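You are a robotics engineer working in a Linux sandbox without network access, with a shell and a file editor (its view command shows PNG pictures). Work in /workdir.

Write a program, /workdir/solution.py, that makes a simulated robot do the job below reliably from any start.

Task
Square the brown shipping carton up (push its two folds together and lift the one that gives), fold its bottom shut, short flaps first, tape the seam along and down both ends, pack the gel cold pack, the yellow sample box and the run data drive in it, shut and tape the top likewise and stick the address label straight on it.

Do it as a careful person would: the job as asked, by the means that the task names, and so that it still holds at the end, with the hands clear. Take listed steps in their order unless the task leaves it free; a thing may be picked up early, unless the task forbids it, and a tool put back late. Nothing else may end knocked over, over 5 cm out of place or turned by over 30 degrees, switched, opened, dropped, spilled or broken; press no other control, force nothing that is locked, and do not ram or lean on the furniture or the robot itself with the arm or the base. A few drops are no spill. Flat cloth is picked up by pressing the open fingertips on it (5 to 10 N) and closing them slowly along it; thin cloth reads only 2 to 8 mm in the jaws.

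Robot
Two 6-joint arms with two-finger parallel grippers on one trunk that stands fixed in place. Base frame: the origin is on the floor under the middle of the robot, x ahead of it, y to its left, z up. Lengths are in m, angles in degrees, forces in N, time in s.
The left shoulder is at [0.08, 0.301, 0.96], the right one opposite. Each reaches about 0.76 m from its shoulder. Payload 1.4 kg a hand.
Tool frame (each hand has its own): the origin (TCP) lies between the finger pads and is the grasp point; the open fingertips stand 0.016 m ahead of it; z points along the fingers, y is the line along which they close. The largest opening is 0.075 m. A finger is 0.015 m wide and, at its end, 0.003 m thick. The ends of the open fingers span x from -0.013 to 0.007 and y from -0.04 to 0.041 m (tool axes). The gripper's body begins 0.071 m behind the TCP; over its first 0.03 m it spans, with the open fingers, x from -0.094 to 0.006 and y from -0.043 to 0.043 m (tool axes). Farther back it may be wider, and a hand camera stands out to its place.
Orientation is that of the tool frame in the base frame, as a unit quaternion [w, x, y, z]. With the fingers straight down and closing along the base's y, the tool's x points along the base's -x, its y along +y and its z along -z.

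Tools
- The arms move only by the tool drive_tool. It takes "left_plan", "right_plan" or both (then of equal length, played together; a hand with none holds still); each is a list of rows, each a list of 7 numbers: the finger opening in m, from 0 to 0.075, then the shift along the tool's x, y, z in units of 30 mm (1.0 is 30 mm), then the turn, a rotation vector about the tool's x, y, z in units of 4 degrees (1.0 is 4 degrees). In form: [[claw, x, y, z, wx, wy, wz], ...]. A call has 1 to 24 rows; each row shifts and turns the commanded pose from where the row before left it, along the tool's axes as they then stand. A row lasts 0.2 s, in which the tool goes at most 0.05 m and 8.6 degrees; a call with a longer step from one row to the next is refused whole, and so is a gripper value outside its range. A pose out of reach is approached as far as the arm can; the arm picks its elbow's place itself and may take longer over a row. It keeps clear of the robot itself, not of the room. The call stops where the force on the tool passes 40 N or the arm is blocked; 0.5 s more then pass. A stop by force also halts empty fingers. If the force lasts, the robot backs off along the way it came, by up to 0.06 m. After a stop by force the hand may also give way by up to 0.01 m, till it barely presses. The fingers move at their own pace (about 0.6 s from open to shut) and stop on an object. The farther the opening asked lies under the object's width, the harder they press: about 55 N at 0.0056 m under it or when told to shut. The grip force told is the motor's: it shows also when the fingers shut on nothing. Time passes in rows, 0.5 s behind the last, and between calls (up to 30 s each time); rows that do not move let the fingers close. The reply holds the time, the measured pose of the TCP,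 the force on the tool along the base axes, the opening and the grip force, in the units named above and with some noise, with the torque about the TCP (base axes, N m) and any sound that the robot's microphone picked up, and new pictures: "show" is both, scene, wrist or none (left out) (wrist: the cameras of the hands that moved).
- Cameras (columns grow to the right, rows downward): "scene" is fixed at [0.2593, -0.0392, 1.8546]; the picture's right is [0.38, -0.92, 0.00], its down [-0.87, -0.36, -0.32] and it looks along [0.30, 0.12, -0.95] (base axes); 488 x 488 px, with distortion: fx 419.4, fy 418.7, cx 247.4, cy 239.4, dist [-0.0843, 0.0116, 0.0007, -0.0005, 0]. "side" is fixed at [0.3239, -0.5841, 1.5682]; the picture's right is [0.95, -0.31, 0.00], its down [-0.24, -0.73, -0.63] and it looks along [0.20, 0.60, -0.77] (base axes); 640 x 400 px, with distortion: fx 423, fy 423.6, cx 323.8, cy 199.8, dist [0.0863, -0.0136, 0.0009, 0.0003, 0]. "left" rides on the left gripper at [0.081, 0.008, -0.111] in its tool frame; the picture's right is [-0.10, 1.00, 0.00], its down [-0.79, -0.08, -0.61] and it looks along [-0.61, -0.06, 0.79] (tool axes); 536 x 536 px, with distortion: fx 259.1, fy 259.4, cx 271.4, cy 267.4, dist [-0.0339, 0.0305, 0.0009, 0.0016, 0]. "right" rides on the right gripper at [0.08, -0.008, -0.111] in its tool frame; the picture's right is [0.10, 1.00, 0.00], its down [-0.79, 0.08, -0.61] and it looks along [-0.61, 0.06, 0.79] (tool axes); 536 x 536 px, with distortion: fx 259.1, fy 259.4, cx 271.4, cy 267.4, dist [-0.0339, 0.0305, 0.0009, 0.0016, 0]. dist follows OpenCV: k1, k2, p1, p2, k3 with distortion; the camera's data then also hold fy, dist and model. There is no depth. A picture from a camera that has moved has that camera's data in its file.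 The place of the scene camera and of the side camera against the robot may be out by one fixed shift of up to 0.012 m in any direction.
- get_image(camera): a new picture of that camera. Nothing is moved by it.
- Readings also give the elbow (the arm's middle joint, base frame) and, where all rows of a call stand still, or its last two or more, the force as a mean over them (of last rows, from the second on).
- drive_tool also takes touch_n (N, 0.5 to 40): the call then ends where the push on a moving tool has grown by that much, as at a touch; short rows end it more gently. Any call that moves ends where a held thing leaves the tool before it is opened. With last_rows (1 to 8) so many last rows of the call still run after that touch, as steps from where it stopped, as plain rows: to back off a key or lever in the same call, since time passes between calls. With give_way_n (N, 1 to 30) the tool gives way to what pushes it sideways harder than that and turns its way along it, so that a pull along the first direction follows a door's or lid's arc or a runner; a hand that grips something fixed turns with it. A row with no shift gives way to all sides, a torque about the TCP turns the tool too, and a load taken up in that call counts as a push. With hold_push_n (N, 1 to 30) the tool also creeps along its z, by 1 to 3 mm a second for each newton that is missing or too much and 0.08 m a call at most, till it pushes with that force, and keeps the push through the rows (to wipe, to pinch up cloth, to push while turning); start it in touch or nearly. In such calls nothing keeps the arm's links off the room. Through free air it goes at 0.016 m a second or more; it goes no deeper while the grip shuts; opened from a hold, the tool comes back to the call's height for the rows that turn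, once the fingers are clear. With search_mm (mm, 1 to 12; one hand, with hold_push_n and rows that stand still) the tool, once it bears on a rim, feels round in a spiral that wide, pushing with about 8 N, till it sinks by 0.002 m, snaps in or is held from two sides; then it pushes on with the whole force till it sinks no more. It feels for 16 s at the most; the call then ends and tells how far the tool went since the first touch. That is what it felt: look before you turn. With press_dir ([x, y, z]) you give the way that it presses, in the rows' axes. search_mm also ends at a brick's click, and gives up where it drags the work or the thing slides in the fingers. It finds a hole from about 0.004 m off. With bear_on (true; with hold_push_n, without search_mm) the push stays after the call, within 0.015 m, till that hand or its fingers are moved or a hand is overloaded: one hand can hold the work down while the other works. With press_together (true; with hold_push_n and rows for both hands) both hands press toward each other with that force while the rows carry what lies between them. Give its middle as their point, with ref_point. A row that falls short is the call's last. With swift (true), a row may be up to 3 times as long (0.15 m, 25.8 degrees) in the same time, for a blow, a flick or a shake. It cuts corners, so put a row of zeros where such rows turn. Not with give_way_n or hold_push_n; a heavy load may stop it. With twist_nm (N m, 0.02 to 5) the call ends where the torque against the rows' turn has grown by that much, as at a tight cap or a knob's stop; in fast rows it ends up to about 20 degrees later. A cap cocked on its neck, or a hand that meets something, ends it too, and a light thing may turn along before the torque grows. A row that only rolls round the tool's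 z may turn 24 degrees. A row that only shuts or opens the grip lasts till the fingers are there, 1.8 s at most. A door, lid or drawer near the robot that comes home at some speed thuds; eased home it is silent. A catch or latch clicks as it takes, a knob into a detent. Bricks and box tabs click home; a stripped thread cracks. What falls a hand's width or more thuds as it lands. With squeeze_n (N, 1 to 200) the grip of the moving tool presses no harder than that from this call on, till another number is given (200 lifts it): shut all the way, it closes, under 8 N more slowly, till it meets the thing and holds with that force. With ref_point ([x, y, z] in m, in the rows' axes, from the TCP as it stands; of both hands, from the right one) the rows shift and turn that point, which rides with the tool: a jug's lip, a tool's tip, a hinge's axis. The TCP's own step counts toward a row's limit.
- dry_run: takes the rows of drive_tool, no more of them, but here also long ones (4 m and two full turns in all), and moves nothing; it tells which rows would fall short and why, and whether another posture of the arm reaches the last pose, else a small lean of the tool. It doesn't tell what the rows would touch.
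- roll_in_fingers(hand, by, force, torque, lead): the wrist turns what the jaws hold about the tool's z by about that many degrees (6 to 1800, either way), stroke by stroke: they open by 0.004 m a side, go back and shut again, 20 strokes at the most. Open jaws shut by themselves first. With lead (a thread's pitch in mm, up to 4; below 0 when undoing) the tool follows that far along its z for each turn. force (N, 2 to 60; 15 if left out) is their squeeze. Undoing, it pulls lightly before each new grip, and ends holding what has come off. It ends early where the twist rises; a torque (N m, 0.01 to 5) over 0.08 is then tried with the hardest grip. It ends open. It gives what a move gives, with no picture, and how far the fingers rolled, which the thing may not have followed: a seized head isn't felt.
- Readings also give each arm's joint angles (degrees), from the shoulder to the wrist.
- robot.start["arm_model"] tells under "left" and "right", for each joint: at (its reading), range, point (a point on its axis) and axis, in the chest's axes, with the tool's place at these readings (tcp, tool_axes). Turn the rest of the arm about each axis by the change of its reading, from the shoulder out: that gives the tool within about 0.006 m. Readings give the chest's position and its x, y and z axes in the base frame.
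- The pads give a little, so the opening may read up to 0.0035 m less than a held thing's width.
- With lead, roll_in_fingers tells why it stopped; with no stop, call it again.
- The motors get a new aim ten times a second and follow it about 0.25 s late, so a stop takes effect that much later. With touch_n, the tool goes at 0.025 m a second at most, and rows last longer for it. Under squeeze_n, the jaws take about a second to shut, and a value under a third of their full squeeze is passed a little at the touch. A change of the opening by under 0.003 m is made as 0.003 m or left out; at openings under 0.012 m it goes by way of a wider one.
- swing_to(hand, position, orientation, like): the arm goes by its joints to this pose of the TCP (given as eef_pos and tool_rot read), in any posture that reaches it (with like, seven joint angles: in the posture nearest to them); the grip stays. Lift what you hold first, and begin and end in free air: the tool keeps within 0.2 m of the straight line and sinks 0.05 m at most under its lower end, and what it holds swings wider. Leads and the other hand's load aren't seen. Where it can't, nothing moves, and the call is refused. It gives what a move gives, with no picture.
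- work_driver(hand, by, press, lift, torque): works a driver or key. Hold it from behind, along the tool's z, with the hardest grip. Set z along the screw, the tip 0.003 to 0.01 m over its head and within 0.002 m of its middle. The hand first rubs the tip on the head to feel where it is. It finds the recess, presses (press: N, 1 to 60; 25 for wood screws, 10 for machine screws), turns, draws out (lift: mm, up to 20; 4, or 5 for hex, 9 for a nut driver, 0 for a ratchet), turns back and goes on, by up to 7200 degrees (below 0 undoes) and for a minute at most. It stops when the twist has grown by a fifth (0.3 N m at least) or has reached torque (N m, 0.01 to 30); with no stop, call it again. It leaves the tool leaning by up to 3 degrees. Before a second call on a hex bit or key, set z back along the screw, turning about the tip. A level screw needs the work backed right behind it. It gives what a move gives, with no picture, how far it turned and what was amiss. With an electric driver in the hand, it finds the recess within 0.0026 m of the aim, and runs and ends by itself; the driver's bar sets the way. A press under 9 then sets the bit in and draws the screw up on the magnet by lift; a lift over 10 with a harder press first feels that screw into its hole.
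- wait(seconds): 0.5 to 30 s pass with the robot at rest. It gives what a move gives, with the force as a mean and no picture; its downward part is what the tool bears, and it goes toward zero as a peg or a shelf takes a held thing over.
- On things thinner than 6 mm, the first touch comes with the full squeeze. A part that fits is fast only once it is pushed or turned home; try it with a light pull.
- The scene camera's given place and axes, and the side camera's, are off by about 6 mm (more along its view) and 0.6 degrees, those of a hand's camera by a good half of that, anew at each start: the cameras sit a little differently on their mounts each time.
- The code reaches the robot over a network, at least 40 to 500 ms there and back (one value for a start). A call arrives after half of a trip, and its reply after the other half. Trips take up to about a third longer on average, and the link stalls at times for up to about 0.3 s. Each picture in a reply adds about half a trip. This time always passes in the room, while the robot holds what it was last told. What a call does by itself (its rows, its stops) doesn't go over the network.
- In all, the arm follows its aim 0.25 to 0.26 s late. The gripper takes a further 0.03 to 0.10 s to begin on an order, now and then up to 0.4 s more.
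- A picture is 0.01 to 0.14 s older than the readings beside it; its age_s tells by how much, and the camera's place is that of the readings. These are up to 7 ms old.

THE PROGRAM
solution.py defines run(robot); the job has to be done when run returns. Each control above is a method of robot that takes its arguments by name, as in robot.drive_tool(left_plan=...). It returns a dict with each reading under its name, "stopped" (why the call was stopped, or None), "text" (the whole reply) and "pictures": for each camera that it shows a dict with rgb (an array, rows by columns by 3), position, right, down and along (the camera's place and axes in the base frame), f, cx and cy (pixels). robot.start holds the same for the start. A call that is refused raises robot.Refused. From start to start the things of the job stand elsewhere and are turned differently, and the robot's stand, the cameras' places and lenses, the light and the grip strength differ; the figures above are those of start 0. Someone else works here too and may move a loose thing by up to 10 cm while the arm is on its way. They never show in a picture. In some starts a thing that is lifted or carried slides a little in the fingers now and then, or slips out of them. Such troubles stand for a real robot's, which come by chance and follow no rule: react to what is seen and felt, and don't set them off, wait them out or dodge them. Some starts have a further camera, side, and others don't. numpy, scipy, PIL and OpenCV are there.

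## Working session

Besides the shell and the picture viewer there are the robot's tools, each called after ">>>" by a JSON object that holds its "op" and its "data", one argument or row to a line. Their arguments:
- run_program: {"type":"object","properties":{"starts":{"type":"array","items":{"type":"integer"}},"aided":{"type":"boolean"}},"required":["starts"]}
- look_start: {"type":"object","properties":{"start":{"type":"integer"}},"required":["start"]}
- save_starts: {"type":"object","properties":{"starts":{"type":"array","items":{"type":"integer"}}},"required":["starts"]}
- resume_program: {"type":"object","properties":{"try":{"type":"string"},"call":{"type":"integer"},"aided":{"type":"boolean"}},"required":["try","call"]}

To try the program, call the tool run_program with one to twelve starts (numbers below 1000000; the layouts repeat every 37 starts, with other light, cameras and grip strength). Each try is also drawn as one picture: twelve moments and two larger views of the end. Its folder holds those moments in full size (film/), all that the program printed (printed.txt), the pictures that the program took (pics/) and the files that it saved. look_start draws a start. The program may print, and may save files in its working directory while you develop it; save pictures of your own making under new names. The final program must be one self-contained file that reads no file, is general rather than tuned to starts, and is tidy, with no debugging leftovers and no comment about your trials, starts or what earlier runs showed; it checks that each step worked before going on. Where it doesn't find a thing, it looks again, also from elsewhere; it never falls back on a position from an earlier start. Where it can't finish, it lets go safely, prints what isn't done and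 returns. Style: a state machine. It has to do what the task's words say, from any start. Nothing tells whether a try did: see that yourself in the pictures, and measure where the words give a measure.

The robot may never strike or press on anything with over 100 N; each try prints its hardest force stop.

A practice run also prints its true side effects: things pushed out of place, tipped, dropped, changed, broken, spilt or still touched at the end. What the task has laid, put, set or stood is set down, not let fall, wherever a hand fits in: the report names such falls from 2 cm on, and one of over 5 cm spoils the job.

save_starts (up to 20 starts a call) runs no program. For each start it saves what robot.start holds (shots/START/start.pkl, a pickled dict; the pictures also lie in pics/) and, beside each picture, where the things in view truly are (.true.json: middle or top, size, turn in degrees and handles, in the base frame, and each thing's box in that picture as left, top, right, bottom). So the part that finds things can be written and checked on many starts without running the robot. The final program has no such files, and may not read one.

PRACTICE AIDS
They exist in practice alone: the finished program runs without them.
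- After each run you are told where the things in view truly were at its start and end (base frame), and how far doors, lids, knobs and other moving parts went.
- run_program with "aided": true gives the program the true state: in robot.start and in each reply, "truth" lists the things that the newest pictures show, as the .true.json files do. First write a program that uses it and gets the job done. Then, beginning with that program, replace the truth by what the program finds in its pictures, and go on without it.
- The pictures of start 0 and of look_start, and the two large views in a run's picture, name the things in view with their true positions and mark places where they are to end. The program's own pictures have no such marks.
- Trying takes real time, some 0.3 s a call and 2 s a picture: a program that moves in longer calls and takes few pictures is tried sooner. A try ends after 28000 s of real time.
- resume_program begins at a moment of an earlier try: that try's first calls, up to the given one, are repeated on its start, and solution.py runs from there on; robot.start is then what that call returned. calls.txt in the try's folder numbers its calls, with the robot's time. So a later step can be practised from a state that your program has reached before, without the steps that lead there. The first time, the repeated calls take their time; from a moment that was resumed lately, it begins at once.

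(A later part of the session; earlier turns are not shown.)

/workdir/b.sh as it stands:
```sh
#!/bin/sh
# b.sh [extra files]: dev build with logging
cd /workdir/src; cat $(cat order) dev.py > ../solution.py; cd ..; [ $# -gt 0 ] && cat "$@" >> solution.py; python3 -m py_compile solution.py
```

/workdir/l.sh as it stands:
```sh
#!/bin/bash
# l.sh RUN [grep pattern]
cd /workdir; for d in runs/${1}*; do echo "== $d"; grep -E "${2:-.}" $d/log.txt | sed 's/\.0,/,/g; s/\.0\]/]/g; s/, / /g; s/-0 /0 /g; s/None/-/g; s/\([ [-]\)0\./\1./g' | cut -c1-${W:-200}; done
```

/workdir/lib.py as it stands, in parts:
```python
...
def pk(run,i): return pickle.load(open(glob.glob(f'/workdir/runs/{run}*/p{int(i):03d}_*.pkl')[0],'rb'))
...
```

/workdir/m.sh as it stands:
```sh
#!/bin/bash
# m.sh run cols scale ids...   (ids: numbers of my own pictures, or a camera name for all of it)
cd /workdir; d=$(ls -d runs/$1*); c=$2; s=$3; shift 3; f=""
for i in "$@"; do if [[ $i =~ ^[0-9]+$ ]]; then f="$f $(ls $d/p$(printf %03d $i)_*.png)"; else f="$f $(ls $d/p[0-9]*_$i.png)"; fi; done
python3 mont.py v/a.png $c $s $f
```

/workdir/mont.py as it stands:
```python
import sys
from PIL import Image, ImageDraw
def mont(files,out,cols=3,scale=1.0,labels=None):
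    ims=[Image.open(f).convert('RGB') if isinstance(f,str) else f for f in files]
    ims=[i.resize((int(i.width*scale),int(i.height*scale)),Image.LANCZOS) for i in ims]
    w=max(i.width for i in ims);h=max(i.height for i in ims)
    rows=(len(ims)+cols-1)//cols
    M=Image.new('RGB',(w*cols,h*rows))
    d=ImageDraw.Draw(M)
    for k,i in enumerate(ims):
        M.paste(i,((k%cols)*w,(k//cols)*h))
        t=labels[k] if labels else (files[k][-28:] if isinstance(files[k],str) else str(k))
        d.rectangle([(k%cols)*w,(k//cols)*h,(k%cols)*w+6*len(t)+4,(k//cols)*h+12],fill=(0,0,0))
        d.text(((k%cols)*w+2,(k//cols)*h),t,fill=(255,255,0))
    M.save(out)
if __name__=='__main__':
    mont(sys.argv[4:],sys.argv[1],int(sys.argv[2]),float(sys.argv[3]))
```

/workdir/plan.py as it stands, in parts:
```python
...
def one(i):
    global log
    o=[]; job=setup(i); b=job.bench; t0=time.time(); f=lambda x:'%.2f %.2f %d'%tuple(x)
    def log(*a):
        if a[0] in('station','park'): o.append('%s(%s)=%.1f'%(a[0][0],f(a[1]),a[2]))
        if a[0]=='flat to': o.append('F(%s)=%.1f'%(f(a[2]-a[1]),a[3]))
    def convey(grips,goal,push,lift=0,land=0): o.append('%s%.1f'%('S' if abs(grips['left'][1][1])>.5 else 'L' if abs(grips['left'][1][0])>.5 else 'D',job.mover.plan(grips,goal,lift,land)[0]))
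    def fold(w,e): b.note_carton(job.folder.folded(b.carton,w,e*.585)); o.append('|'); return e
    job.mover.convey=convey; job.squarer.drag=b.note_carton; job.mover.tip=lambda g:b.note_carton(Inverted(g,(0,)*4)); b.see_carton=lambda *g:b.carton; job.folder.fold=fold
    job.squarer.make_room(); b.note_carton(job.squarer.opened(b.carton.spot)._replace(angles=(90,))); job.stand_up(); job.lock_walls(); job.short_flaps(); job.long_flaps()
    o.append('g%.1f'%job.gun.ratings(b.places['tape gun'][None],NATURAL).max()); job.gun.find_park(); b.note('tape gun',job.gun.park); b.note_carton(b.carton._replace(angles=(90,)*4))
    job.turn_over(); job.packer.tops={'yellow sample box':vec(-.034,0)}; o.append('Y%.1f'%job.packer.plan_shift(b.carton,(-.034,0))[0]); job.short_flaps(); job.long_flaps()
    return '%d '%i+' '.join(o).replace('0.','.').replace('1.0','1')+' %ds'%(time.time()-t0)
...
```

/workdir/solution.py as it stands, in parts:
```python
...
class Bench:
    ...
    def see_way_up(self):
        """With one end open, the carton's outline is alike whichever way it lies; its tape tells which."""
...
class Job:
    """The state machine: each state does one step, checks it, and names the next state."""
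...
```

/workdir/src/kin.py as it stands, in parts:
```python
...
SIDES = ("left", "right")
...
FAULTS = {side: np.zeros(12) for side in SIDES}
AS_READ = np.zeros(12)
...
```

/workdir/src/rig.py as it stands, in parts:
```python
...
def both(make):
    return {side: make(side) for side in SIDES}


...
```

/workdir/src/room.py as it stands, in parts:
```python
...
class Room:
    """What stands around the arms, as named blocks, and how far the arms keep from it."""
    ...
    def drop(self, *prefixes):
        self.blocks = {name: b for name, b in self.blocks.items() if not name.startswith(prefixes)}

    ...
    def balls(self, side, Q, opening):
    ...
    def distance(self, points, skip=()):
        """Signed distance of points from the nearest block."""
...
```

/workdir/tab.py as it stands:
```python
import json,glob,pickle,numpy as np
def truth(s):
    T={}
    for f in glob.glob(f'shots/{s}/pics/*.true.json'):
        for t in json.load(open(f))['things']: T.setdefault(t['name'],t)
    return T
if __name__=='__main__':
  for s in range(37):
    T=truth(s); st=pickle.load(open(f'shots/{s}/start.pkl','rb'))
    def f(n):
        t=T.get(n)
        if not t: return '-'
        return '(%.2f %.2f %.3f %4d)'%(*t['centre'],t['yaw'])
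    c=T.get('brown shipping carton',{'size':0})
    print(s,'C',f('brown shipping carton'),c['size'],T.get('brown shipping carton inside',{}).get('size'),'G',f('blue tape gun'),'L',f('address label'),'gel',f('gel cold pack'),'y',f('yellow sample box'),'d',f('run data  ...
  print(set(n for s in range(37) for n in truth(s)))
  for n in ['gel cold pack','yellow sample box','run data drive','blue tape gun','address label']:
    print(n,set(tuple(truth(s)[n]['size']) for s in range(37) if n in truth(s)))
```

View /workdir/v/a.png

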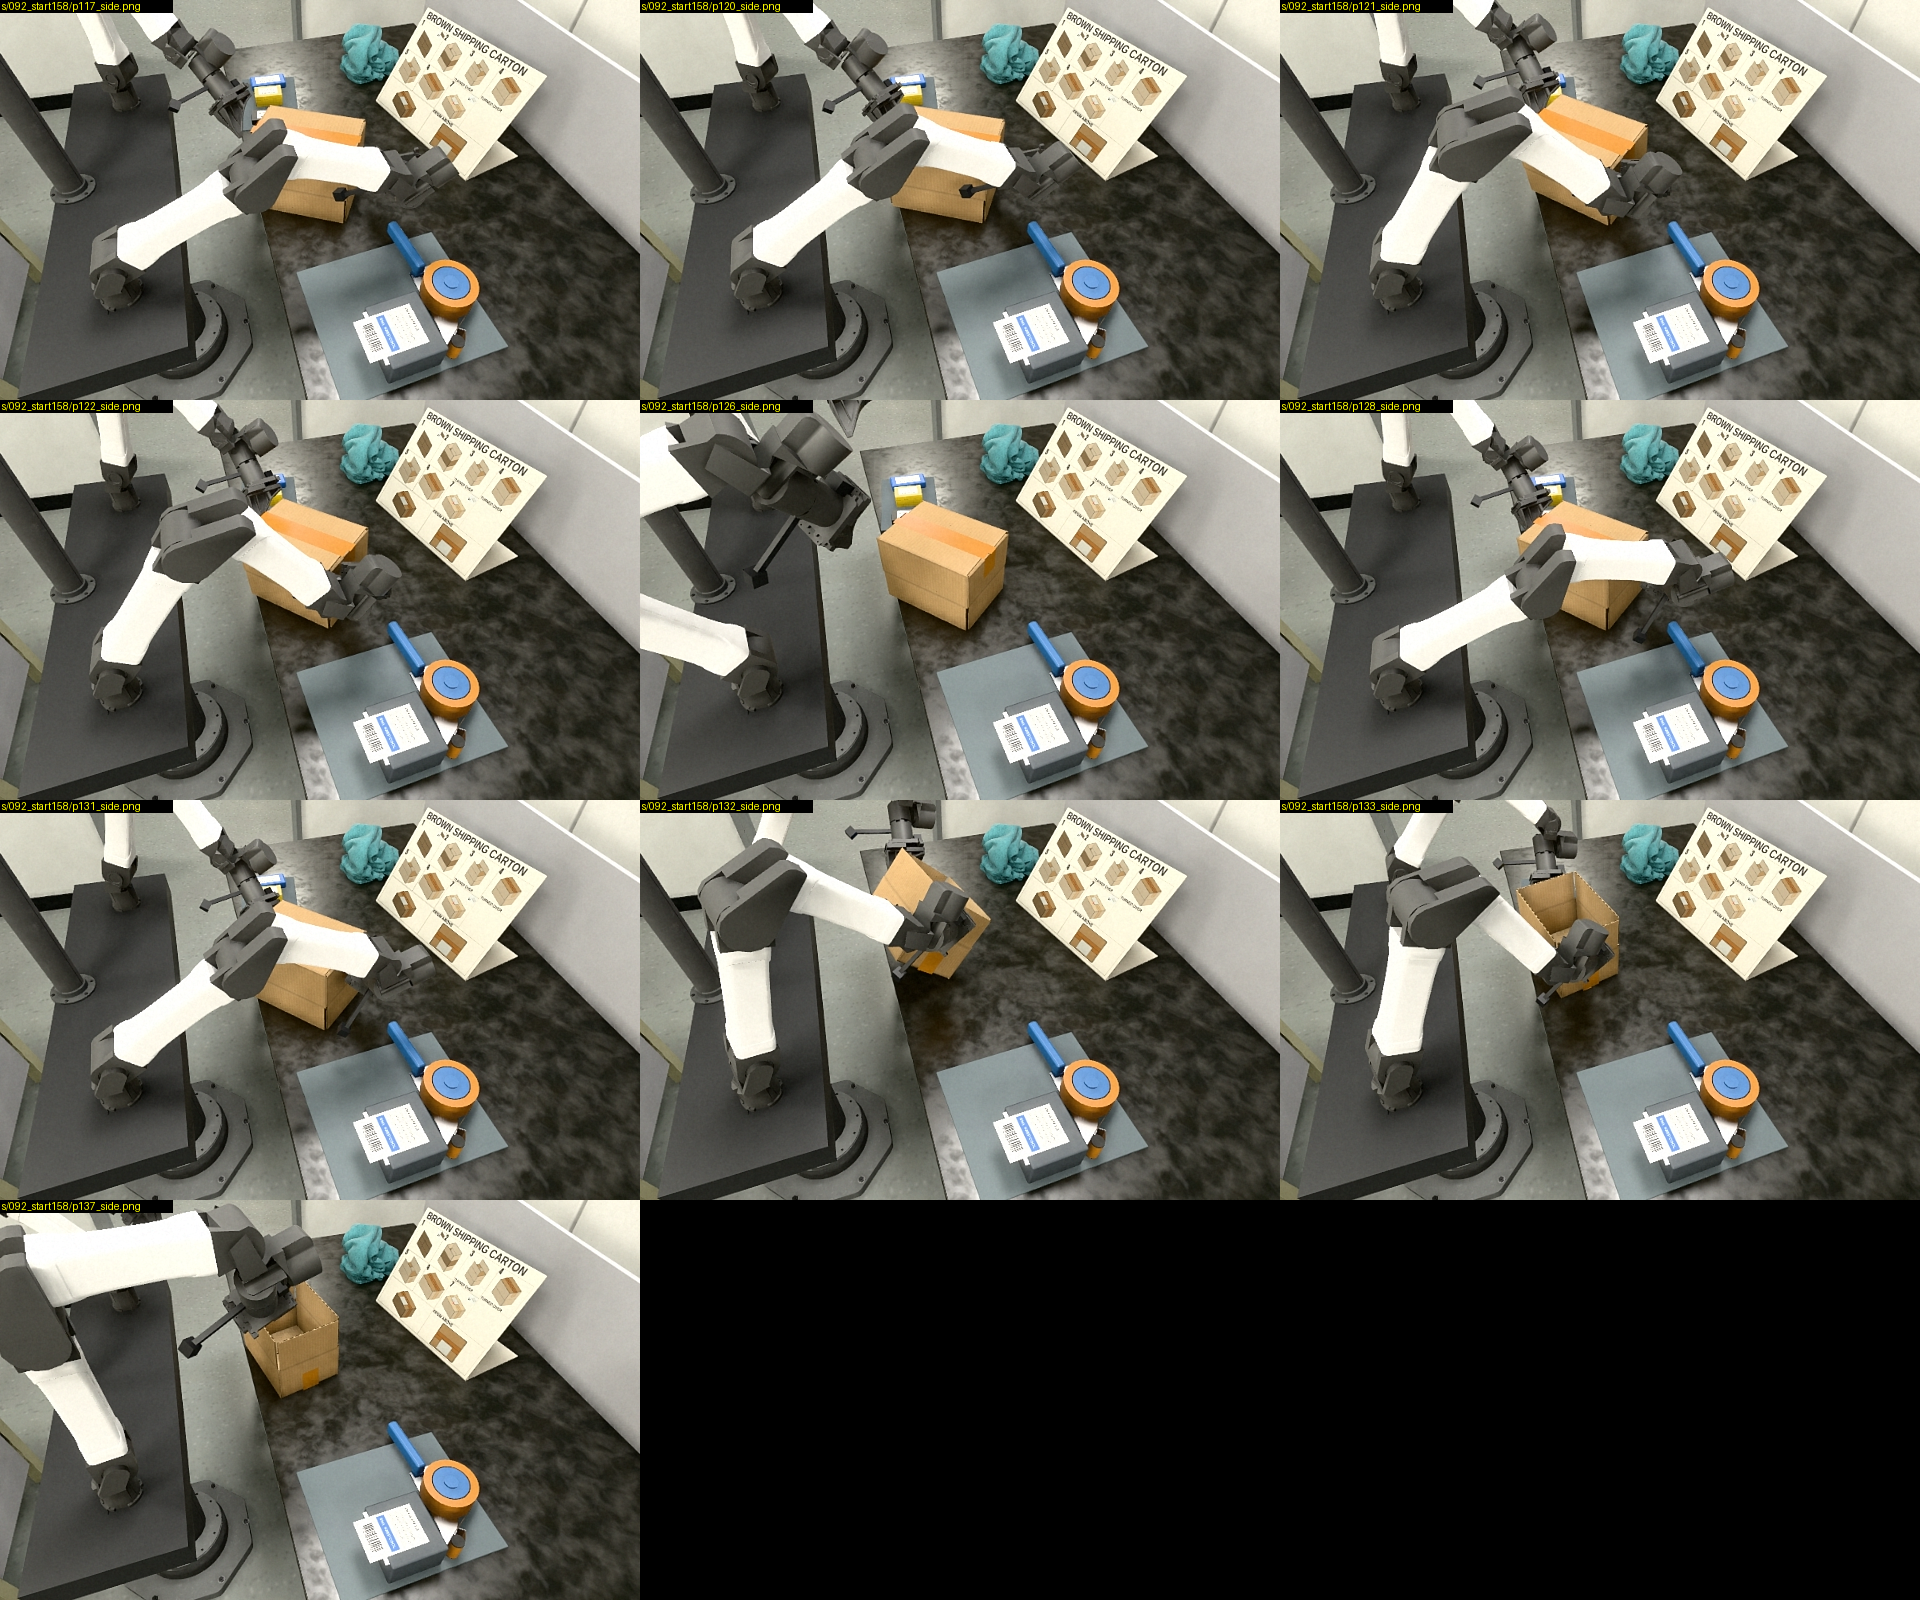

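```bash
cd /workdir && cat d.sh; cat > src/x1.py <<'E'
def x(self): return "turn_over" if self.bench.see_way_up().LEGS else "pack"
Job.x = x
E
./d.sh -r 091_start158@376 "first='x', stop=('pack',), peek=('turn_over',), again=4, most=4" x1.py; tail -5 solution.py | cut -c1-200; (python3 plan.py > /tmp/plan_all.txt 2>&1 &)
```

```text
#!/bin/bash
# d.sh [-r RUN@CALL] "python kwargs for dev_run"
cd /workdir; S=None
if [ "$1" = -r ]; then S=$(python3 -c "
import glob,zlib,base64;r,n='$2'.split('@');print(repr(base64.b64encode(zlib.compress(open(sorted(glob.glob('runs/%s*/s%04d_*.pk'%(r,int(n))),key=__import__('os').path.getmtime)[-1],'rb').read())).decode()))"); shift 2; fi
printf '\ndef run(robot): dev_run(robot, %s, %s)\n' "$S" "$1" > /tmp/run.py; ./b.sh $2 /tmp/run.py
            state = job.step(state)
    except Exception: log('!! END', traceback.format_exc()[-500:])
    log('END', state, '#%d' % DEV['n'], 'real', round(time.time() - t0))

def run(robot): dev_run(robot, 'eJytWwlcE8caBwOoqEgRj5YW41msBbV49CBMKtVVEeqF+vpETchCEkI2TTYgikqriMf28Vq3tdparbYq1qvK86iSVfGgilpFRYsonqBC0bZa7flmdndykQNa8/vhzM58M/P/zvlmZ831+7BNtA//m81GMBItpWRRJSBTY9LQcat: x1.py: No such file or directory
```

```bash
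cd /workdir && ./d.sh -r 091_start158@376 "first='x', stop=('pack',), peek=('turn_over',), again=4, most=4" src/x1.py; tail -5 solution.py | cut -c1-100
```

```text
    log('END', state, '#%d' % DEV['n'], 'real', round(time.time() - t0))
def x(self): return "turn_over" if self.bench.see_way_up().LEGS else "pack"
Job.x = x

def run(robot): dev_run(robot, 'eJytWwlcE8caBwOoqEgRj5YW41msBbV49CBMKtVVEeqF+vpETchCEkI2TTYgikqriMf2
```

>>> {"op": "resume_program", "data": {
  "try": "091_start158",
  "call": 376,
  "aided": true
}}

```text
start 158: the program ran to its end; ended at 813 s after 52 calls; force stops 0; side effects: none; picture: runs/093_start158/film.png
truly, at the start (base frame, m): brown shipping carton middle [0.51, 0.068, 0.742], turned -92.0 degrees; gel cold pack middle [0.471, 0.463, 0.757], turned 176.0 degrees; brown shipping carton inside top [0.466, 0.069, 0.828], turned -92.0 degrees; yellow sample box middle [0.454, 0.372, 0.765], turned 173.0 degrees; run data drive middle [0.438, 0.281, 0.754], turned 169.0 degrees; address label middle [0.503, -0.495, 0.821], turned -87.0 degrees; brown shipping carton back bottom flap middle [0.412, -0.099, 0.752], turned to 0.0 degrees (shut 90.0, open 0.0); brown shipping carton left bottom flap middle [0.421, 0.106, 0.749], turned to 0.0 degrees (shut 90.0, open 0.0); brown shipping carton right bottom flap middle [0.415, -0.134, 0.745], turned to -0.0 degrees (shut 90.0, open 0.0); brown shipping carton front bottom flap middle [0.417, 0.071, 0.742], turned to 0.0 degrees (shut 90.0, open 0.0); outgoing goods board middle [0.454, 0.372, 0.742], turned 170.0 degrees; brown shipping carton left wall middle [0.511, 0.103, 0.749], turned to 2.0 degrees (shut 90.0, open 0.0); brown shipping carton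 back wall middle [0.506, -0.102, 0.752], turned to 178.0 degrees (shut 90.0, open 0.0); brown shipping carton right wall middle [0.505, -0.137, 0.745], turned to 2.0 degrees (shut 90.0, open 0.0); brown shipping carton left top flap middle [0.601, 0.101, 0.749], turned to 0.0 degrees (shut 90.0, open 0.0); brown shipping carton back top flap middle [0.599, -0.104, 0.752], turned to 0.0 degrees (shut 90.0, open 0.0)
truly, at the end (base frame, m): brown shipping carton middle [0.494, 0.081, 0.792], turned -89.0 degrees; gel cold pack middle [0.471, 0.463, 0.757], turned 176.0 degrees; yellow sample box middle [0.454, 0.372, 0.765], turned 173.0 degrees; run data drive middle [0.438, 0.281, 0.754], turned 169.0 degrees; address label middle [0.503, -0.495, 0.821], turned -87.0 degrees; brown shipping carton right top flap middle [0.409, -0.045, 0.882], turned to 0.0 degrees (shut 90.0, open 0.0); brown shipping carton left top flap middle [0.406, 0.2, 0.882], turned to -1.3 degrees (shut 90.0, open 0.0); brown shipping carton back top flap middle [0.331, 0.074, 0.885], turned to 13.9 degrees (shut 90.0, open 0.0); brown shipping carton right wall middle [0.409, -0.045, 0.792], turned to 88.0 degrees (shut 90.0, open 0.0); brown shipping carton left wall middle [0.406, 0.199, 0.792], turned to 88.0 degrees (shut 90.0, open 0.0); brown shipping carton front top flap middle [0.493, 0.081, 0.886], turned to 1.1 degrees (shut 90.0, open 0.0); brown shipping carton back wall middle [0.321, 0.074, 0.792], turned to 92.0 degrees (shut 90.0, open 0.0); brown shipping carton right bottom flap middle [0.407, -0.001, 0.746], turned to 89.9 degrees (shut 90.0, open 0.0); brown shipping carton left bottom flap middle [0.408, 0.156, 0.746], turned to 89.9 degrees (shut 90.0, open 0.0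); brown shipping carton back bottom flap middle [0.364, 0.074, 0.742], turned to 90.2 degrees (shut 90.0, open 0.0); outgoing goods board middle [0.454, 0.372, 0.742], turned 170.0 degrees
truly, parts that move: brown shipping carton back bottom flap turns from 90 (shut) to 0 (open) degrees: 0 at the start, 0 to 90.3 on the way, 90.2 at the end; brown shipping carton left bottom flap turns from 90 (shut) to 0 (open) degrees: 0 at the start, 0 to 90 on the way, 89.9 at the end; brown shipping carton right bottom flap turns from 90 (shut) to 0 (open) degrees: -0 at the start, -0 to 90 on the way, 89.9 at the end; brown shipping carton front bottom flap turns from 90 (shut) to 0 (open) degrees: 0 at the start, 0 to 90.2 on the way, 90.1 at the end; brown shipping carton left wall turns from 90 (shut) to 0 (open) degrees: 2 at the start, 2 to 88.1 on the way, 88 at the end; brown shipping carton back wall turns from 90 (shut) to 0 (open) degrees: 178 at the start, 91.9 to 178 on the way, 92 at the end; brown shipping carton right wall turns from 90 (shut) to 0 (open) degrees: 2 at the start, 2 to 88.1 on the way, 88 at the end; brown shipping carton left top flap turns from 90 (shut) to 0 (open) degrees: 0 at the start, -2 to 0 on the way, -1.3 at the end
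```

```bash
cd /workdir; W=200 ./l.sh 093 | grep -v glance; cat /tmp/plan_all.txt | awk '{o=$1; for(i=2;i<=NF;i++){ if($i ~ /=/ ) {split($i,a,"="); o=o" "a[2]} else if ($i ~ /^[SLDgY]-?[.0-9]/) o=o" "$i}; print o}'; ./d.sh -r 091_start177@305 "stop=('turn_over',), peek=('tape',), again=4, most=4"
```

```text
== runs/093_start158
STATE x #376 sim 710 real 0 cpu 0
SEE p143 Toppled [.429 .045 38.76] [90 86 90 86] .75 sk -2 | front [.392 .017 39] wall 88 b [90 90 90 90] t [-1 0 - 14]
SEE p143 Toppled [.429 .045 38.771] [90 86 90 86] 3.0 sk -2 | front [.392 .017 39] wall 88 b [90 90 90 90] t [-1 0 - 14]
STATE turn_over #381 sim 716 real 10 cpu 1
station [.46 .05 40] .933
rating move the carton 1.0
   squeezed l [2 126 24] [0 -6 -0] r [1 -123 15] [0 6 -0] p148 front [.39 .019 38] wall 88 b [90 90 90 90] t [-1 0 - 14]
   conveyed l [15 109 -0] [1 -5 -1] r [22 -140 -18] [1 6 -0] p149 front [.418 .016 41] wall 88 b [90 90 90 90] t [-1 0 1 14]
   landed l [5 108 -1] [1 -4 -1] r [12 -141 -21] [1 6 1] p150 front [.424 .021 41] wall 88 b [90 90 90 90] t [-1 0 1 14]
SEE p154 Toppled [.459 .05 40.764] [90 86 90 85] .81 sk -1 | front [.422 .024 41] wall 88 b [90 90 90 90] t [-1 0 - 14]
station [.42 .08 5] .358
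rating move the carton 1.0
   squeezed l [7 127 -35] [0 -7 -0] r [11 -122 -36] [0 6 0] p159 front [.42 .024 41] wall 88 b [- 90 90 90] t [-1 0 1 14]
   conveyed l [94 154 -98] [1 -4 3] r [101 -48 48] [-1 5 -6] p160 in [.387 -.005 .828 41] tilt 69 wall 88 b [- 90 90 90] t [-1 0 1 14]
   landed l [7 152 -101] [1 -4 3] r [19 -46 49] [-1 5 -5] p161 in [.387 -.005 .828 41] tilt 82 wall 88 b [90 90 90 90] t [-1 0 1 14]
SEE p165 Inverted [.411 .084 -.453] [92 87 91 90] .77 sk 0 | in [.387 -.005 .828 41] tilt 90 wall 88 b [90 90 - 90] t [-1 0 1 14]
SEE p165 Upright [.411 .083 -.272] [5 -1 12 0] .0 sk 1 | in [.387 -.005 .828 41] tilt 90 wall 88 b [90 90 - 90] t [-1 0 1 14]
STATE pack #428 sim 810 real 147 cpu 9
END pack #428 real 147
multiprocessing.pool.RemoteTraceback:
"""
Traceback
File
result 
~~~~^^^^^^^^^^^^^^^
File
job.turn_over(); {'yellow
~~~~~~~~~~~~~^^
File
File
File
File
ValueError:
"""

The

Traceback
File
for True)
~~~~~~^^^^^^^^^^^^^^^^^^^^^^^^^^^^^^^^^^^^^^^^^^^^^^^^^
File
raise
ValueError:
```

```bash
cd /workdir && sed -i 's/b.see_carton=lambda \*g:b.carton;/b.see_way_up=b.see_carton=lambda *g:b.carton;/' plan.py && (python3 plan.py > /tmp/plan_all.txt 2>&1 &) ; sleep 1
```

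```text
(no output)
```

>>> {"op": "resume_program", "data": {
  "try": "091_start177",
  "call": 305,
  "aided": true
}}

```text
start 177: the program ran to its end; ended at 657 s after 179 calls; force stops 0; side effects: parcel gun is still touched; picture: runs/094_start177/film.png
truly, at the start (base frame, m): brown shipping carton middle [0.449, -0.02, 0.742], turned -104.0 degrees; gel cold pack middle [0.456, 0.405, 0.757], turned -174.0 degrees; brown shipping carton inside top [0.406, -0.009, 0.828], turned -104.0 degrees; yellow sample box middle [0.454, 0.313, 0.765], turned -178.0 degrees; run data drive middle [0.453, 0.221, 0.754], turned 178.0 degrees; address label middle [0.335, -0.543, 0.821], turned -92.0 degrees; brown shipping carton back bottom flap middle [0.316, -0.161, 0.752], turned to 0.0 degrees (shut 90.0, open 0.0); brown shipping carton right bottom flap middle [0.311, -0.196, 0.745], turned to -0.0 degrees (shut 90.0, open 0.0); brown shipping carton front bottom flap middle [0.358, 0.003, 0.742], turned to 0.0 degrees (shut 90.0, open 0.0); brown shipping carton back wall middle [0.407, -0.184, 0.752], turned to 178.0 degrees (shut 90.0, open 0.0); brown shipping carton left bottom flap middle [0.371, 0.036, 0.749], turned to 0.0 degrees (shut 90.0, open 0.0); brown shipping carton right wall middle [0.399, -0.219, 0.745], turned to 2.0 degrees (shut 90.0, open 0.0); outgoing goods board middle [0.454, 0.313, 0.742], turned 179.0 degrees; brown shipping carton left wall middle [0.458, 0.014, 0.749], turned to 2.0 degrees (shut 90.0, open 0.0); brown shipping carton back top flap middle [0.498, -0.207, 0.752], turned to 0.0 degrees (shut 90.0, open 0.0); brown shipping carton front top flap middle [0.54, -0.043, 0.742], turned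 to 0.0 degrees (shut 90.0, open 0.0)
truly, at the end (base frame, m): brown shipping carton middle [0.298, -0.159, 0.876], turned -46.0 degrees; gel cold pack middle [0.456, 0.405, 0.757], turned -174.0 degrees; brown shipping carton inside top [0.361, -0.099, 0.921], turned -46.0 degrees; yellow sample box middle [0.454, 0.313, 0.765], turned -178.0 degrees; run data drive middle [0.453, 0.221, 0.754], turned 178.0 degrees; address label middle [0.335, -0.543, 0.821], turned -92.0 degrees; blue tape gun middle [0.534, -0.468, 0.845], turned 58.0 degrees; label feeder middle [0.361, -0.544, 0.782], turned -92.0 degrees; packing tool board middle [0.392, -0.47, 0.742], turned -92.0 degrees; brown shipping carton left wall middle [0.28, -0.013, 0.876], turned to 87.7 degrees (shut 90.0, open 0.0); brown shipping carton left bottom flap middle [0.308, -0.046, 0.923], turned to 90.0 degrees (shut 90.0, open 0.0); brown shipping carton back bottom flap middle [0.397, -0.074, 0.927], turned to 90.2 degrees (shut 90.0, open 0.0); brown shipping carton left top flap middle [0.28, -0.013, 0.787], turned to 0.0 degrees (shut 90.0, open 0.0); brown shipping carton back wall middle [0.429, -0.044, 0.876], turned to 92.3 degrees (shut 90.0, open 0.0); brown shipping carton front bottom flap middle [0.33, -0.129, 0.927], turned to 90.2 degrees (shut 90.0, open 0.0); brown shipping carton right wall middle [0.448, -0.19, 0.876], turned to 87.7 degrees (shut 90.0, open 0.0)
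truly, parts that move: brown shipping carton back bottom flap turns from 90 (shut) to 0 (open) degrees: 0 at the start, -24.4 to 90.3 on the way, 90.2 at the end; brown shipping carton right bottom flap turns from 90 (shut) to 0 (open) degrees: -0 at the start, -0 to 156.6 on the way, 90 at the end; brown shipping carton front bottom flap turns from 90 (shut) to 0 (open) degrees: 0 at the start, -6.5 to 90.3 on the way, 90.2 at the end; brown shipping carton back wall turns from 90 (shut) to 0 (open) degrees: 178 at the start, 45 to 178 on the way, 92.3 at the end; brown shipping carton left bottom flap turns from 90 (shut) to 0 (open) degrees: 0 at the start, 0 to 155.4 on the way, 90 at the end; brown shipping carton right wall turns from 90 (shut) to 0 (open) degrees: 2 at the start, 2 to 135 on the way, 87.7 at the end; brown shipping carton left wall turns from 90 (shut) to 0 (open) degrees: 2 at the start, 2 to 135 on the way, 87.7 at the end; brown shipping carton back top flap turns from 90 (shut) to 0 (open) degrees: 0 at the start, -0.1 to 1.8 on the way, 0.5 at the end
```

```bash
cd /workdir; W=200 ./l.sh 094 | grep -v glance; cat > pl.sh <<'E'
cat /tmp/plan_all.txt | awk '{o=$1":"; for(i=2;i<=NF;i++){ if($i ~ /=/ ) {split($i,a,"="); o=o" "a[2]} else if ($i ~ /^[SLDgY]-?[.0-9]/) o=o" "$i}; print o}'
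E
bash pl.sh
```

```text
== runs/094_start177
STATE tape #305 sim 443 real 0 cpu 1
gun shift [0 0 0] [0 0 0] .0
!! seek grasp -22681.643 800.826 [.966 0 .259 -.056 0 -.004]
!! again the tape gun has swung down in the fingers
STATE recover #307 sim 443 real 3 cpu 1
SEE p122 Inverted [.357 -.081 40.349] [52 90 94 91] .8 sk -2 | in [.355 -.073 .921 41] tilt 90 wall 88 b [89 89 53 52]
STATE tape #312 sim 446 real 12 cpu 1
gun shift [0 0 0] [0 0 0] .0
!! seek grasp 957.637 973.644 [.966 0 .259 -.049 0 -.004]
   over l [35 249 209] [0 0 1] r [79 -404 -146] [-12 7 17] p125 in [.355 -.073 .921 41] tilt 90 wall 88 b [89 89 53 52]
   down l [35 249 209] [0 0 1] r [-166 -508 -360] [1 0 -9] p126 in [.355 -.073 .921 41] tilt 90 wall 88 b [89 89 53 52]
STATE long_flaps #324 sim 476 real 62 cpu 2
station [.36 -.08 42] .95
STATE take_gun #324 sim 476 real 63 cpu 3
find tape gun p129 [.489 -.578 54.391] err [-4 -1 -2] .85 .71 True
rating take the tape gun 1.0
gun shift [-4 -3 5] [0 0 -0] 1.0
gun width .022
STATE tape #339 sim 494 real 92 cpu 3
rating tape the carton .759
   .07 l [0 82 125] [0 0 0] r [0 -158 -8] [-1 0 1]
   .05 l [0 79 107] [0 0 -0] r [0 -158 -8] [-1 0 1]
   .035 l [-1 77 95] [0 0 -2] r [-1 -158 -8] [-1 0 1]
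   .02 l [-1 75 83] [0 -1 -4] r [0 -158 -8] [-1 0 1]
   .005 l [-1 74 70] [0 -1 -6] r [0 -158 -8] [-1 0 1]
   -.006 l [-2 73 59] [0 -2 -8] r [0 -158 -8] [-1 0 1] p139 in [.355 -.073 .921 41] tilt 90 wall 88 b [90 90 85 86] t [0 - 1 1]
   -.006 l [-1 74 56] [0 -1 -9] r [0 -158 -8] [-1 0 1] p140 in [.355 -.073 .921 41] tilt 90 wall 88 b [90 90 89 89] t [0 - 1 1]
   -.006 l [-1 74 54] [0 -1 -9] r [0 -158 -8] [-1 0 1] p141 in [.355 -.073 .921 41] tilt 90 wall 88 b [90 90 90 90] t [0 - 1 1]
gun shift [4 0 0] [0 -4.5 .2] 1.0
   skip -.148 -.058 l [-1 74 54] [0 -1 -9] r [-1 -148 -5] [0 0 1] p143 in [.355 -.073 .921 41] tilt 90 wall 88 b [90 90 90 90] t [0 - 1 1]
   roll -.136 -.058 -30: 1 l [-1 74 54] [0 -1 -9] r [-6 -129 -0] [0 3 0] p145 in [.354 -.073 .921 41] tilt 90 wall 88 b [90 90 90 90] t [0 - 1 1]
   roll -.136 -.058 -30: 0 l [-1 74 54] [0 -1 -9] r [3 -128 -3] [0 5 -1] p146 in [.354 -.073 .921 41] tilt 90 wall 88 b [90 90 90 90] t [0 - 1 1]
   roll -.136 -.035 -30: 1 l [-1 74 54] [0 -1 -9] r [2 -128 18] [0 5 -0] p147 in [.354 -.073 .921 41] tilt 90 wall 88 b [90 90 90 90] t [0 - 1 1]
   roll -.136 -.012 -30: 1 l [-1 74 54] [0 -1 -9] r [1 -128 41] [-1 5 0] p148 in [.354 -.073 .921 41] tilt 90 wall 88 b [90 90 90 90] t [0 - 1 1]
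   roll -.136 -.012 -30: 0 l [-1 74 54] [0 -1 -9] r [1 -128 41] [-1 5 0] p149 in [.354 -.073 .921 41] tilt 90 wall 88 b [90 90 90 90] t [0 - 1 1]
   skip -.114 .017 l [-1 74 54] [0 -1 -9] r [1 -115 69] [-1 0 1] p150 in [.354 -.073 .921 41] tilt 90 wall 88 b [90 90 90 90] t [0 - 1 1]
   roll -.114 .012 -30: 1 l [-1 74 54] [0 -1 -9] r [-1 -116 62] [-1 0 -3] p152 in [.355 -.073 .921 41] tilt 90 wall 88 b [90 90 90 90] t [0 - 1 1]
   roll -.114 .012 -30: 0 l [-1 74 54] [0 -1 -9] r [1 -117 61] [-1 0 -4] p153 in [.355 -.073 .921 41] tilt 90 wall 88 b [90 90 90 90] t [0 - 1 1]
   roll -.090 .012 -30: 0 l [-1 74 54] [0 -1 -9] r [3 -96 62] [0 0 -5] p154 in [.355 -.073 .921 41] tilt 90 wall 88 b [90 90 90 90] t [0 - 1 1]
   roll -.060 .012 -30: 1 l [-1 74 54] [0 -1 -9] r [2 -67 63] [0 1 -6] p155 in [.354 -.073 .921 41] tilt 90 wall 88 b [90 90 90 90] t [0 - 1 1]
   roll -.060 .012 -30: 0 l [-1 74 54] [0 -1 -9] r [1 -67 62] [0 1 -5] p156 in [.354 -.073 .921 41] tilt 90 wall 88 b [90 90 90 90] t [0 - 1 1]
   roll -.060 .012 -30: 0 l [62 16 65] [0 -2 -8] r [-1 -63 62] [0 0 -4] p158 in [.354 -.073 .921 41] tilt 90 wall 88 b [90 90 90 90]
   roll -.060 .012 -30: 0 l [62 16 65] [0 -2 -8] r [1 -62 62] [0 0 -4] p159 in [.354 -.073 .921 41] tilt 90 wall 88 b [90 90 90 90]
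   roll -.031 .012 -16: 1 l [62 16 65] [0 -2 -8] r [1 -36 64] [0 0 -5] p160 in [.354 -.073 .921 41] tilt 90 wall 88 b [90 90 90 90] t [0 - - 1]
   roll -.002 .012 -2: 1 l [62 16 65] [0 -2 -8] r [-1 -7 65] [-2 0 -3] p161 in [.354 -.073 .921 41] tilt 90 wall 88 b [90 90 90 90] t [0 - - 1]
   roll .026 .012 12: 1 l [62 16 65] [0 -2 -8] r [-2 22 66] [0 0 -5] p162 in [.354 -.073 .921 41] tilt 90 wall 88 b [90 90 90 90] t [0 - - 1]
   roll .055 .012 26: 1 l [62 16 65] [0 -2 -8] r [2 51 66] [0 0 -6] p163 in [.354 -.073 .921 41] tilt 90 wall 88 b [90 90 90 90] t [0 - - 1]
   roll .084 .012 40: 1 l [62 16 65] [0 -2 -8] r [-1 81 66] [1 0 -5] p164 in [.354 -.073 .921 41] tilt 90 wall 88 b [90 90 90 90] t [0 - - 1]
  >>#409 ["right hand out of reach approached as far as the arm can: row 7 (row 7: the arm would meet the robot's body; short by .006 m and 1.0 degrees)"]
   roll .113 .012 54: 1 l [62 16 65] [0 -2 -8] r [-2 109 65] [-1 2 -3] p165 in [.354 -.073 .921 41] tilt 90 wall 88 b [90 90 90 90] t [0 - - 1]
   roll .113 .012 54: 1 l [62 16 65] [0 -2 -8] r [-1 110 65] [-1 1 -3] p166 in [.354 -.073 .921 41] tilt 90 wall 88 b [90 90 90 90] t [0 - - 1]
  >>#414 ["right hand out of reach approached as far as the arm can: row 1 (row 1: the arm would meet the robot's body; short by .005 m and 1.0 degrees)"]
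  >>#415 ["right hand out of reach approached as far as the arm can: row 1 (row 1: the arm would meet the robot's body; short by .023 m and 1.0 degrees)"]
  >>#416 ["right hand out of reach approached as far as the arm can: row 1 (row 1: the arm would meet the robot's body; short by .021 m and 1.0 degrees)"]
   skip .141 -.012 l [62 16 65] [0 -2 -8] r [0 112 71] [7 -7 -10] p167 in [.354 -.073 .921 41] tilt 90 wall 88 b [90 90 90 90] t [0 - - 1]
  >>#420 ["right hand out of reach approached as far as the arm can: row 1 (row 1: the arm would meet the robot's body; short by .019 m and 5.0 degrees)"]
   roll .136 -.012 54: 0 l [62 16 62] [0 0 -17] r [0 113 71] [7 -7 -10] p169 in [.354 -.073 .921 41] tilt 90 wall 88 b [90 90 90 90]
  >>#422 ["right hand out of reach approached as far as the arm can: row 1 (row 1: the arm would meet the robot's body; short by .019 m and 5.0 degrees)"]
   roll .136 -.012 54: 0 l [62 16 62] [0 0 -17] r [0 113 71] [7 -7 -10] p170 in [.354 -.073 .921 41] tilt 90 wall 88 b [90 90 90 90]
  >>#424 ["right hand out of reach approached as far as the arm can: row 1 (row 1: the arm would meet the robot's body; short by .018 m and 3.0 degrees)"]
   roll .136 -.035 54: 0 l [62 16 62] [0 0 -17] r [0 113 71] [7 -7 -10] p171 in [.354 -.073 .921 41] tilt 90 wall 88 b [90 90 90 90]
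  >>#426 ["right hand out of reach approached as far as the arm can: row 1 (row 1: the arm would meet the robot's body; short by .02 m and 3.0 degrees)"]
   roll .136 -.058 54: 0 l [62 16 62] [0 0 -17] r [0 113 71] [7 -7 -10] p172 in [.354 -.073 .921 41] tilt 90 wall 88 b [90 90 90 90]
  >>#428 ["right hand out of reach approached as far as the arm can: row 1 (row 1: the arm would meet the robot's body; short by .02 m and 3.0 degrees)"]
   roll .136 -.058 54: 0 l [62 16 62] [0 0 -17] r [0 113 71] [7 -7 -10] p173 in [.354 -.073 .921 41] tilt 90 wall 88 b [90 90 90 90]
  >>#430 ["right hand out of reach approached as far as the arm can: row 1 (row 1: the arm would meet the robot's body; short by .02 m and 1.0 degrees)"]
  >>#431 ["right hand out of reach approached as far as the arm can: row 1 (row 1: the arm would meet the robot's body; short by .017 m and 1.0 degrees)"]
rips {'right end': 3 'seam': 9 'left end': 0} | -7/-6* -8/2 -8/1* -7/1* -7/0 | -2/0* -3/1 -2/2 -1/1* -2/0 | -2/0 -2/0 0/1* 0/-1* 1/-1* 1/2* 1/0* 0/-1* 0/0* | -23/0 -23/0 -22/0 -22/0 -22/0 [-30 0] [54 
STATE park_gun #432 sim 575 real 283 cpu 5
  >>#433 ['heard: snap']
SEE p177 Inverted [.355 -.076 40.164] [86 82 87 90] .8 sk -1 | in [.354 -.073 .921 41] tilt 90 wall 88 b [90 90 90 90] t [0 0 1 -]
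tape seen [1 1 1 1] [0 0 0] [1]
STATE long_flaps #452 sim 612 real 339 cpu 6
station [.36 -.1 42] .95
rating move the carton 1.0
SEE p186 Inverted [.362 -.101 42.266] [86 82 87 89] .9 sk -1 | in [.361 -.099 .921 44] tilt 90 wall 88 b [90 90 90 90] t [0 0 1 -]
STATE take_gun #471 sim 641 real 381 cpu 8
find tape gun p189 [.497 -.56 57.773] err [-5 -4 -2] .84 .72 True
rating take the tape gun 1.0
gun shift [0 -5 4] [0 0 -0] 1.0
gun width .022
STATE tape #484 sim 657 real 404 cpu 9
END tape #484 real 404
0: .4 .9 1.3 1.3 .5 S.5 g.1 .9 1 S.5 .7 S1 Y1 .9 .9 S.6 L1
1: .4 .9 1.9 1.9 .9 S.6 g1 .9 1 S.9 .9 S1 Y1 1.5 .9 S.4
2: .4 .8 2.1 2.1 .9 S1 S.7 g1 .8 1 S.9 .8 S1 Y1 1.5 .9 L.6
3: .4 .8 2.1 2.1 .9 S.9 g1 1 1 S1 1 S1 Y1 1.9 .9 L.6
4: .4 1 1.1 1.1 1 S.7 g1 1 .9 S.9 .8 S.9 Y1 2.0 .8 S.4
5: .4 .8 2.1 2.1 1 S.8 g1 .9 1 S.9 .9 S1 Y1 2.0 .9 L.5
6: .4 .9 1.9 1.9 .9 S.6 g1 .8 .8 S.9 .8 S.8 Y1 .8 .9 S.7 L1
7: .4 .9 1.9 1.9 .9 S1 g1 1 1 .6 S.6 Y1 1.6 .9 S1
8: .4 1 1.1 1.1 .8 S1 g1 1 1 .7 S.7 Y1 1.6 .9 S1
9: .2 .9 1.5 1.5 1 S1 g1 1 1 .9 S1 Y1 1.8 .9 S1
10: .4 .9 1.6 1.6 .8 S1 g1 .7 1 S1 .8 S1 Y1 .8 .8 S.9
11: .4 .9 .9 .9 .9 S1 g1 .8 1 1 S1 Y1 1.9 .9 S1
12: .2 1 1.9 1.9 1 S1 g1 1 1 .8 S.8 Y.9 1.3 .9 S1
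13: .4 .9 .9 .9 .9 S1 g1 1 1 .8 S1 Y1 1.9 .8 S1
14: .4 1 1.1 1.1 .9 S.5 g1 1 1 S.6 1 S1 Y1 1.5 .8 L.9
15: .4 .9 1.6 1.6 1 S.7 g1 .8 .9 S.9 .9 S.9 Y1 1.5 .9 S.4 L1
16: .4 .9 2.1 2.1 .9 S1 g1 .9 1 .8 S1 Y1 .8 .8 S1
17: .4 .9 1.9 1.9 .9 S.7 g1 1 .9 S.9 .8 S.9 Y1 2.0 .9 S1
18: .4 .9 2.1 2.1 .9 S1 g1 1 .9 .0 S.0 Y1 1.5 .8 S.7
19: .4 .9 .9 .9 .9 S.8 S.7 g1 1 1 S.9 .8 S1 Y1 2.1 .8 S1
20: .4 .9 1.9 1.9 .9 S.7 g1 .8 1 S.9 .8 S1 Y.9 1.5 .9 S1
21: .4 .5 1.9 1.9 .9 S.6 g1 1 1 .5 S.5 Y1 1.5 .8 S.6
22: .2 1 1.8 1.8 .6 S.8 g1 1 .9 S.6 .8 S1 Y1 .8 .0 S.6
23: .2 .9 2.0 2.0 1 S1 g1 1 .8 S1 .8 S.8 Y.9 1.8 .9 S.9
24: .4 .9 1.9 1.9 .8 S.7 g1 1 .8 .7 S.7 Y.9 1.8 .9 S.9
25: .4 .9 1.9 1.9 .9 S1 g1 .8 1 1 S1 Y1 1.2 .8 S1
26: .4 .9 2.1 2.1 1 S1 g1 .9 1 .5 S.5 Y1 .9 .9 S1
27: .4 1 2.1 2.1 .8 S.7 g1 1 .8 S1 .8 S1 Y.9 1.3 .9 S1
28: .4 .9 1.4 1.4 .9 S1 g1 1 .9 .7 S.7 Y1 1.8 .8 S1
29: .4 .8 1.9 1.9 .9 S1 g1 1 1 .9 S1 Y1 1.8 .8 S1
30: .4 .9 2.1 2.1 .9 S.8 g1 1 1 .6 S.6 Y.9 1.3 .8 S1
31: .4 .8 2.1 2.1 1 S1 g1 1 .8 .6 S.6 Y.8 1.3 .9 S1
32: .4 .9 1.8 1.8 1 S.9 g.5 1 1 S1 .8 S1 Y.9 1.3 .8 S1
33: .4 .9 1.9 1.9 .9 S1 g.8 1 1 .5 S.5 Y1 1.7 .8 S1
34: .4 1 1.6 1.6 1 S.7 g1 .9 1 S.9 .8 S1 Y.9 1.3 .9 S1
35: .4 .8 1.9 1.9 .9 S1 g1 1 1 .7 S.7 Y1 1.6 .8 S.8
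36: .4 .9 1.9 1.9 .9 S.9 g1 .7 .9 S.7 1 S1 Y1 1.7 .9 L.6
```

```bash
cd /workdir && cat > /tmp/b.py <<'E'
from lib import *
room=Room(); N=['tip']*2+['fin']*2+['fb']*4+['body']*4+['motor','cam','brk']+['m5','wrist','pitch','elbow','fore1','fore2','fore3','up1','up2','up3','sh']
for i in (165,166,167,173):
  d=pk('094',i); q=both(lambda k:np.delete(d['r'][k+'_joint angles'],2)); print(q)
  for F in (d['faults'],both(lambda k:AS_READ)):
    FAULTS.update(F); (a,ra),(b,rb)=(room.balls(k,q[k],d['r'][k+'_grip_width']) for k in SIDES)
    G=np.linalg.norm(a[0][:,None]-b[0],axis=2)-ra[:,None]-rb; o=np.dstack(np.unravel_index(np.argsort(G.ravel())[:3],G.shape))[0]
    R=Room(); R.drop('stand',"pole's"); g=R.distance(b[0])-rb
    print(i,[(N[u],N[v],round(G[u,v],3)) for u,v in o],'pole',round(g.min(),3),N[g.argmin()])
print(d['faults'])
E
./p /tmp/b.py | sed 's/np.float64//g'; ./m.sh 094 3 1 125 126 167
```

```text
{'left': array([21.2, 51.7, 71.8, 64.3, 17.7, 56.7]), 'right': array([ 95.8,   3.5, 119.2, -30.6, 151.8, -48.5])}
165 [('up1', 'tip', (0.064)), ('elbow', 'tip', (0.068)), ('elbow', 'tip', (0.071))] pole 0.034 wrist
165 [('up1', 'tip', (0.074)), ('elbow', 'tip', (0.074)), ('elbow', 'tip', (0.076))] pole 0.018 wrist
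{'left': array([21.2, 51.7, 71.8, 64.3, 17.7, 56.7]), 'right': array([ 95.7,   3.7, 119. , -30.7, 151.7, -48.5])}
166 [('up1', 'tip', (0.063)), ('elbow', 'tip', (0.067)), ('elbow', 'tip', (0.07))] pole 0.034 wrist
166 [('up1', 'tip', (0.073)), ('elbow', 'tip', (0.073)), ('elbow', 'tip', (0.075))] pole 0.019 wrist
{'left': array([21.2, 51.7, 71.8, 64.3, 17.7, 56.7]), 'right': array([ 95.9,   3.2, 118.3, -30.5, 151.9, -48.8])}
167 [('up1', 'tip', (0.064)), ('elbow', 'tip', (0.067)), ('elbow', 'tip', (0.068))] pole 0.033 wrist
167 [('elbow', 'tip', (0.072)), ('up1', 'tip', (0.075)), ('elbow', 'tip', (0.076))] pole 0.017 wrist
{'left': array([21.2, 52. , 71.8, 64.3, 18.1, 56.4]), 'right': array([ 96. ,   3.2, 118.3, -30.5, 151.9, -48.8])}
173 [('up1', 'tip', (0.064)), ('elbow', 'tip', (0.067)), ('elbow', 'tip', (0.069))] pole 0.032 wrist
173 [('elbow', 'tip', (0.073)), ('up1', 'tip', (0.075)), ('elbow', 'tip', (0.076))] pole 0.017 wrist
{'left': array([ 0.013, -0.   , -0.002,  0.012, -0.604, -0.877,  0.   ,  0.412,  0.303,  3.253,  2.39 ,  0.61 ]), 'right': array([ 0.009, -0.002, -0.001, -0.333, -0.997, -1.576,  0.008,  1.022,  0.249,  2.657, -3.69 ,  1.463])}
```

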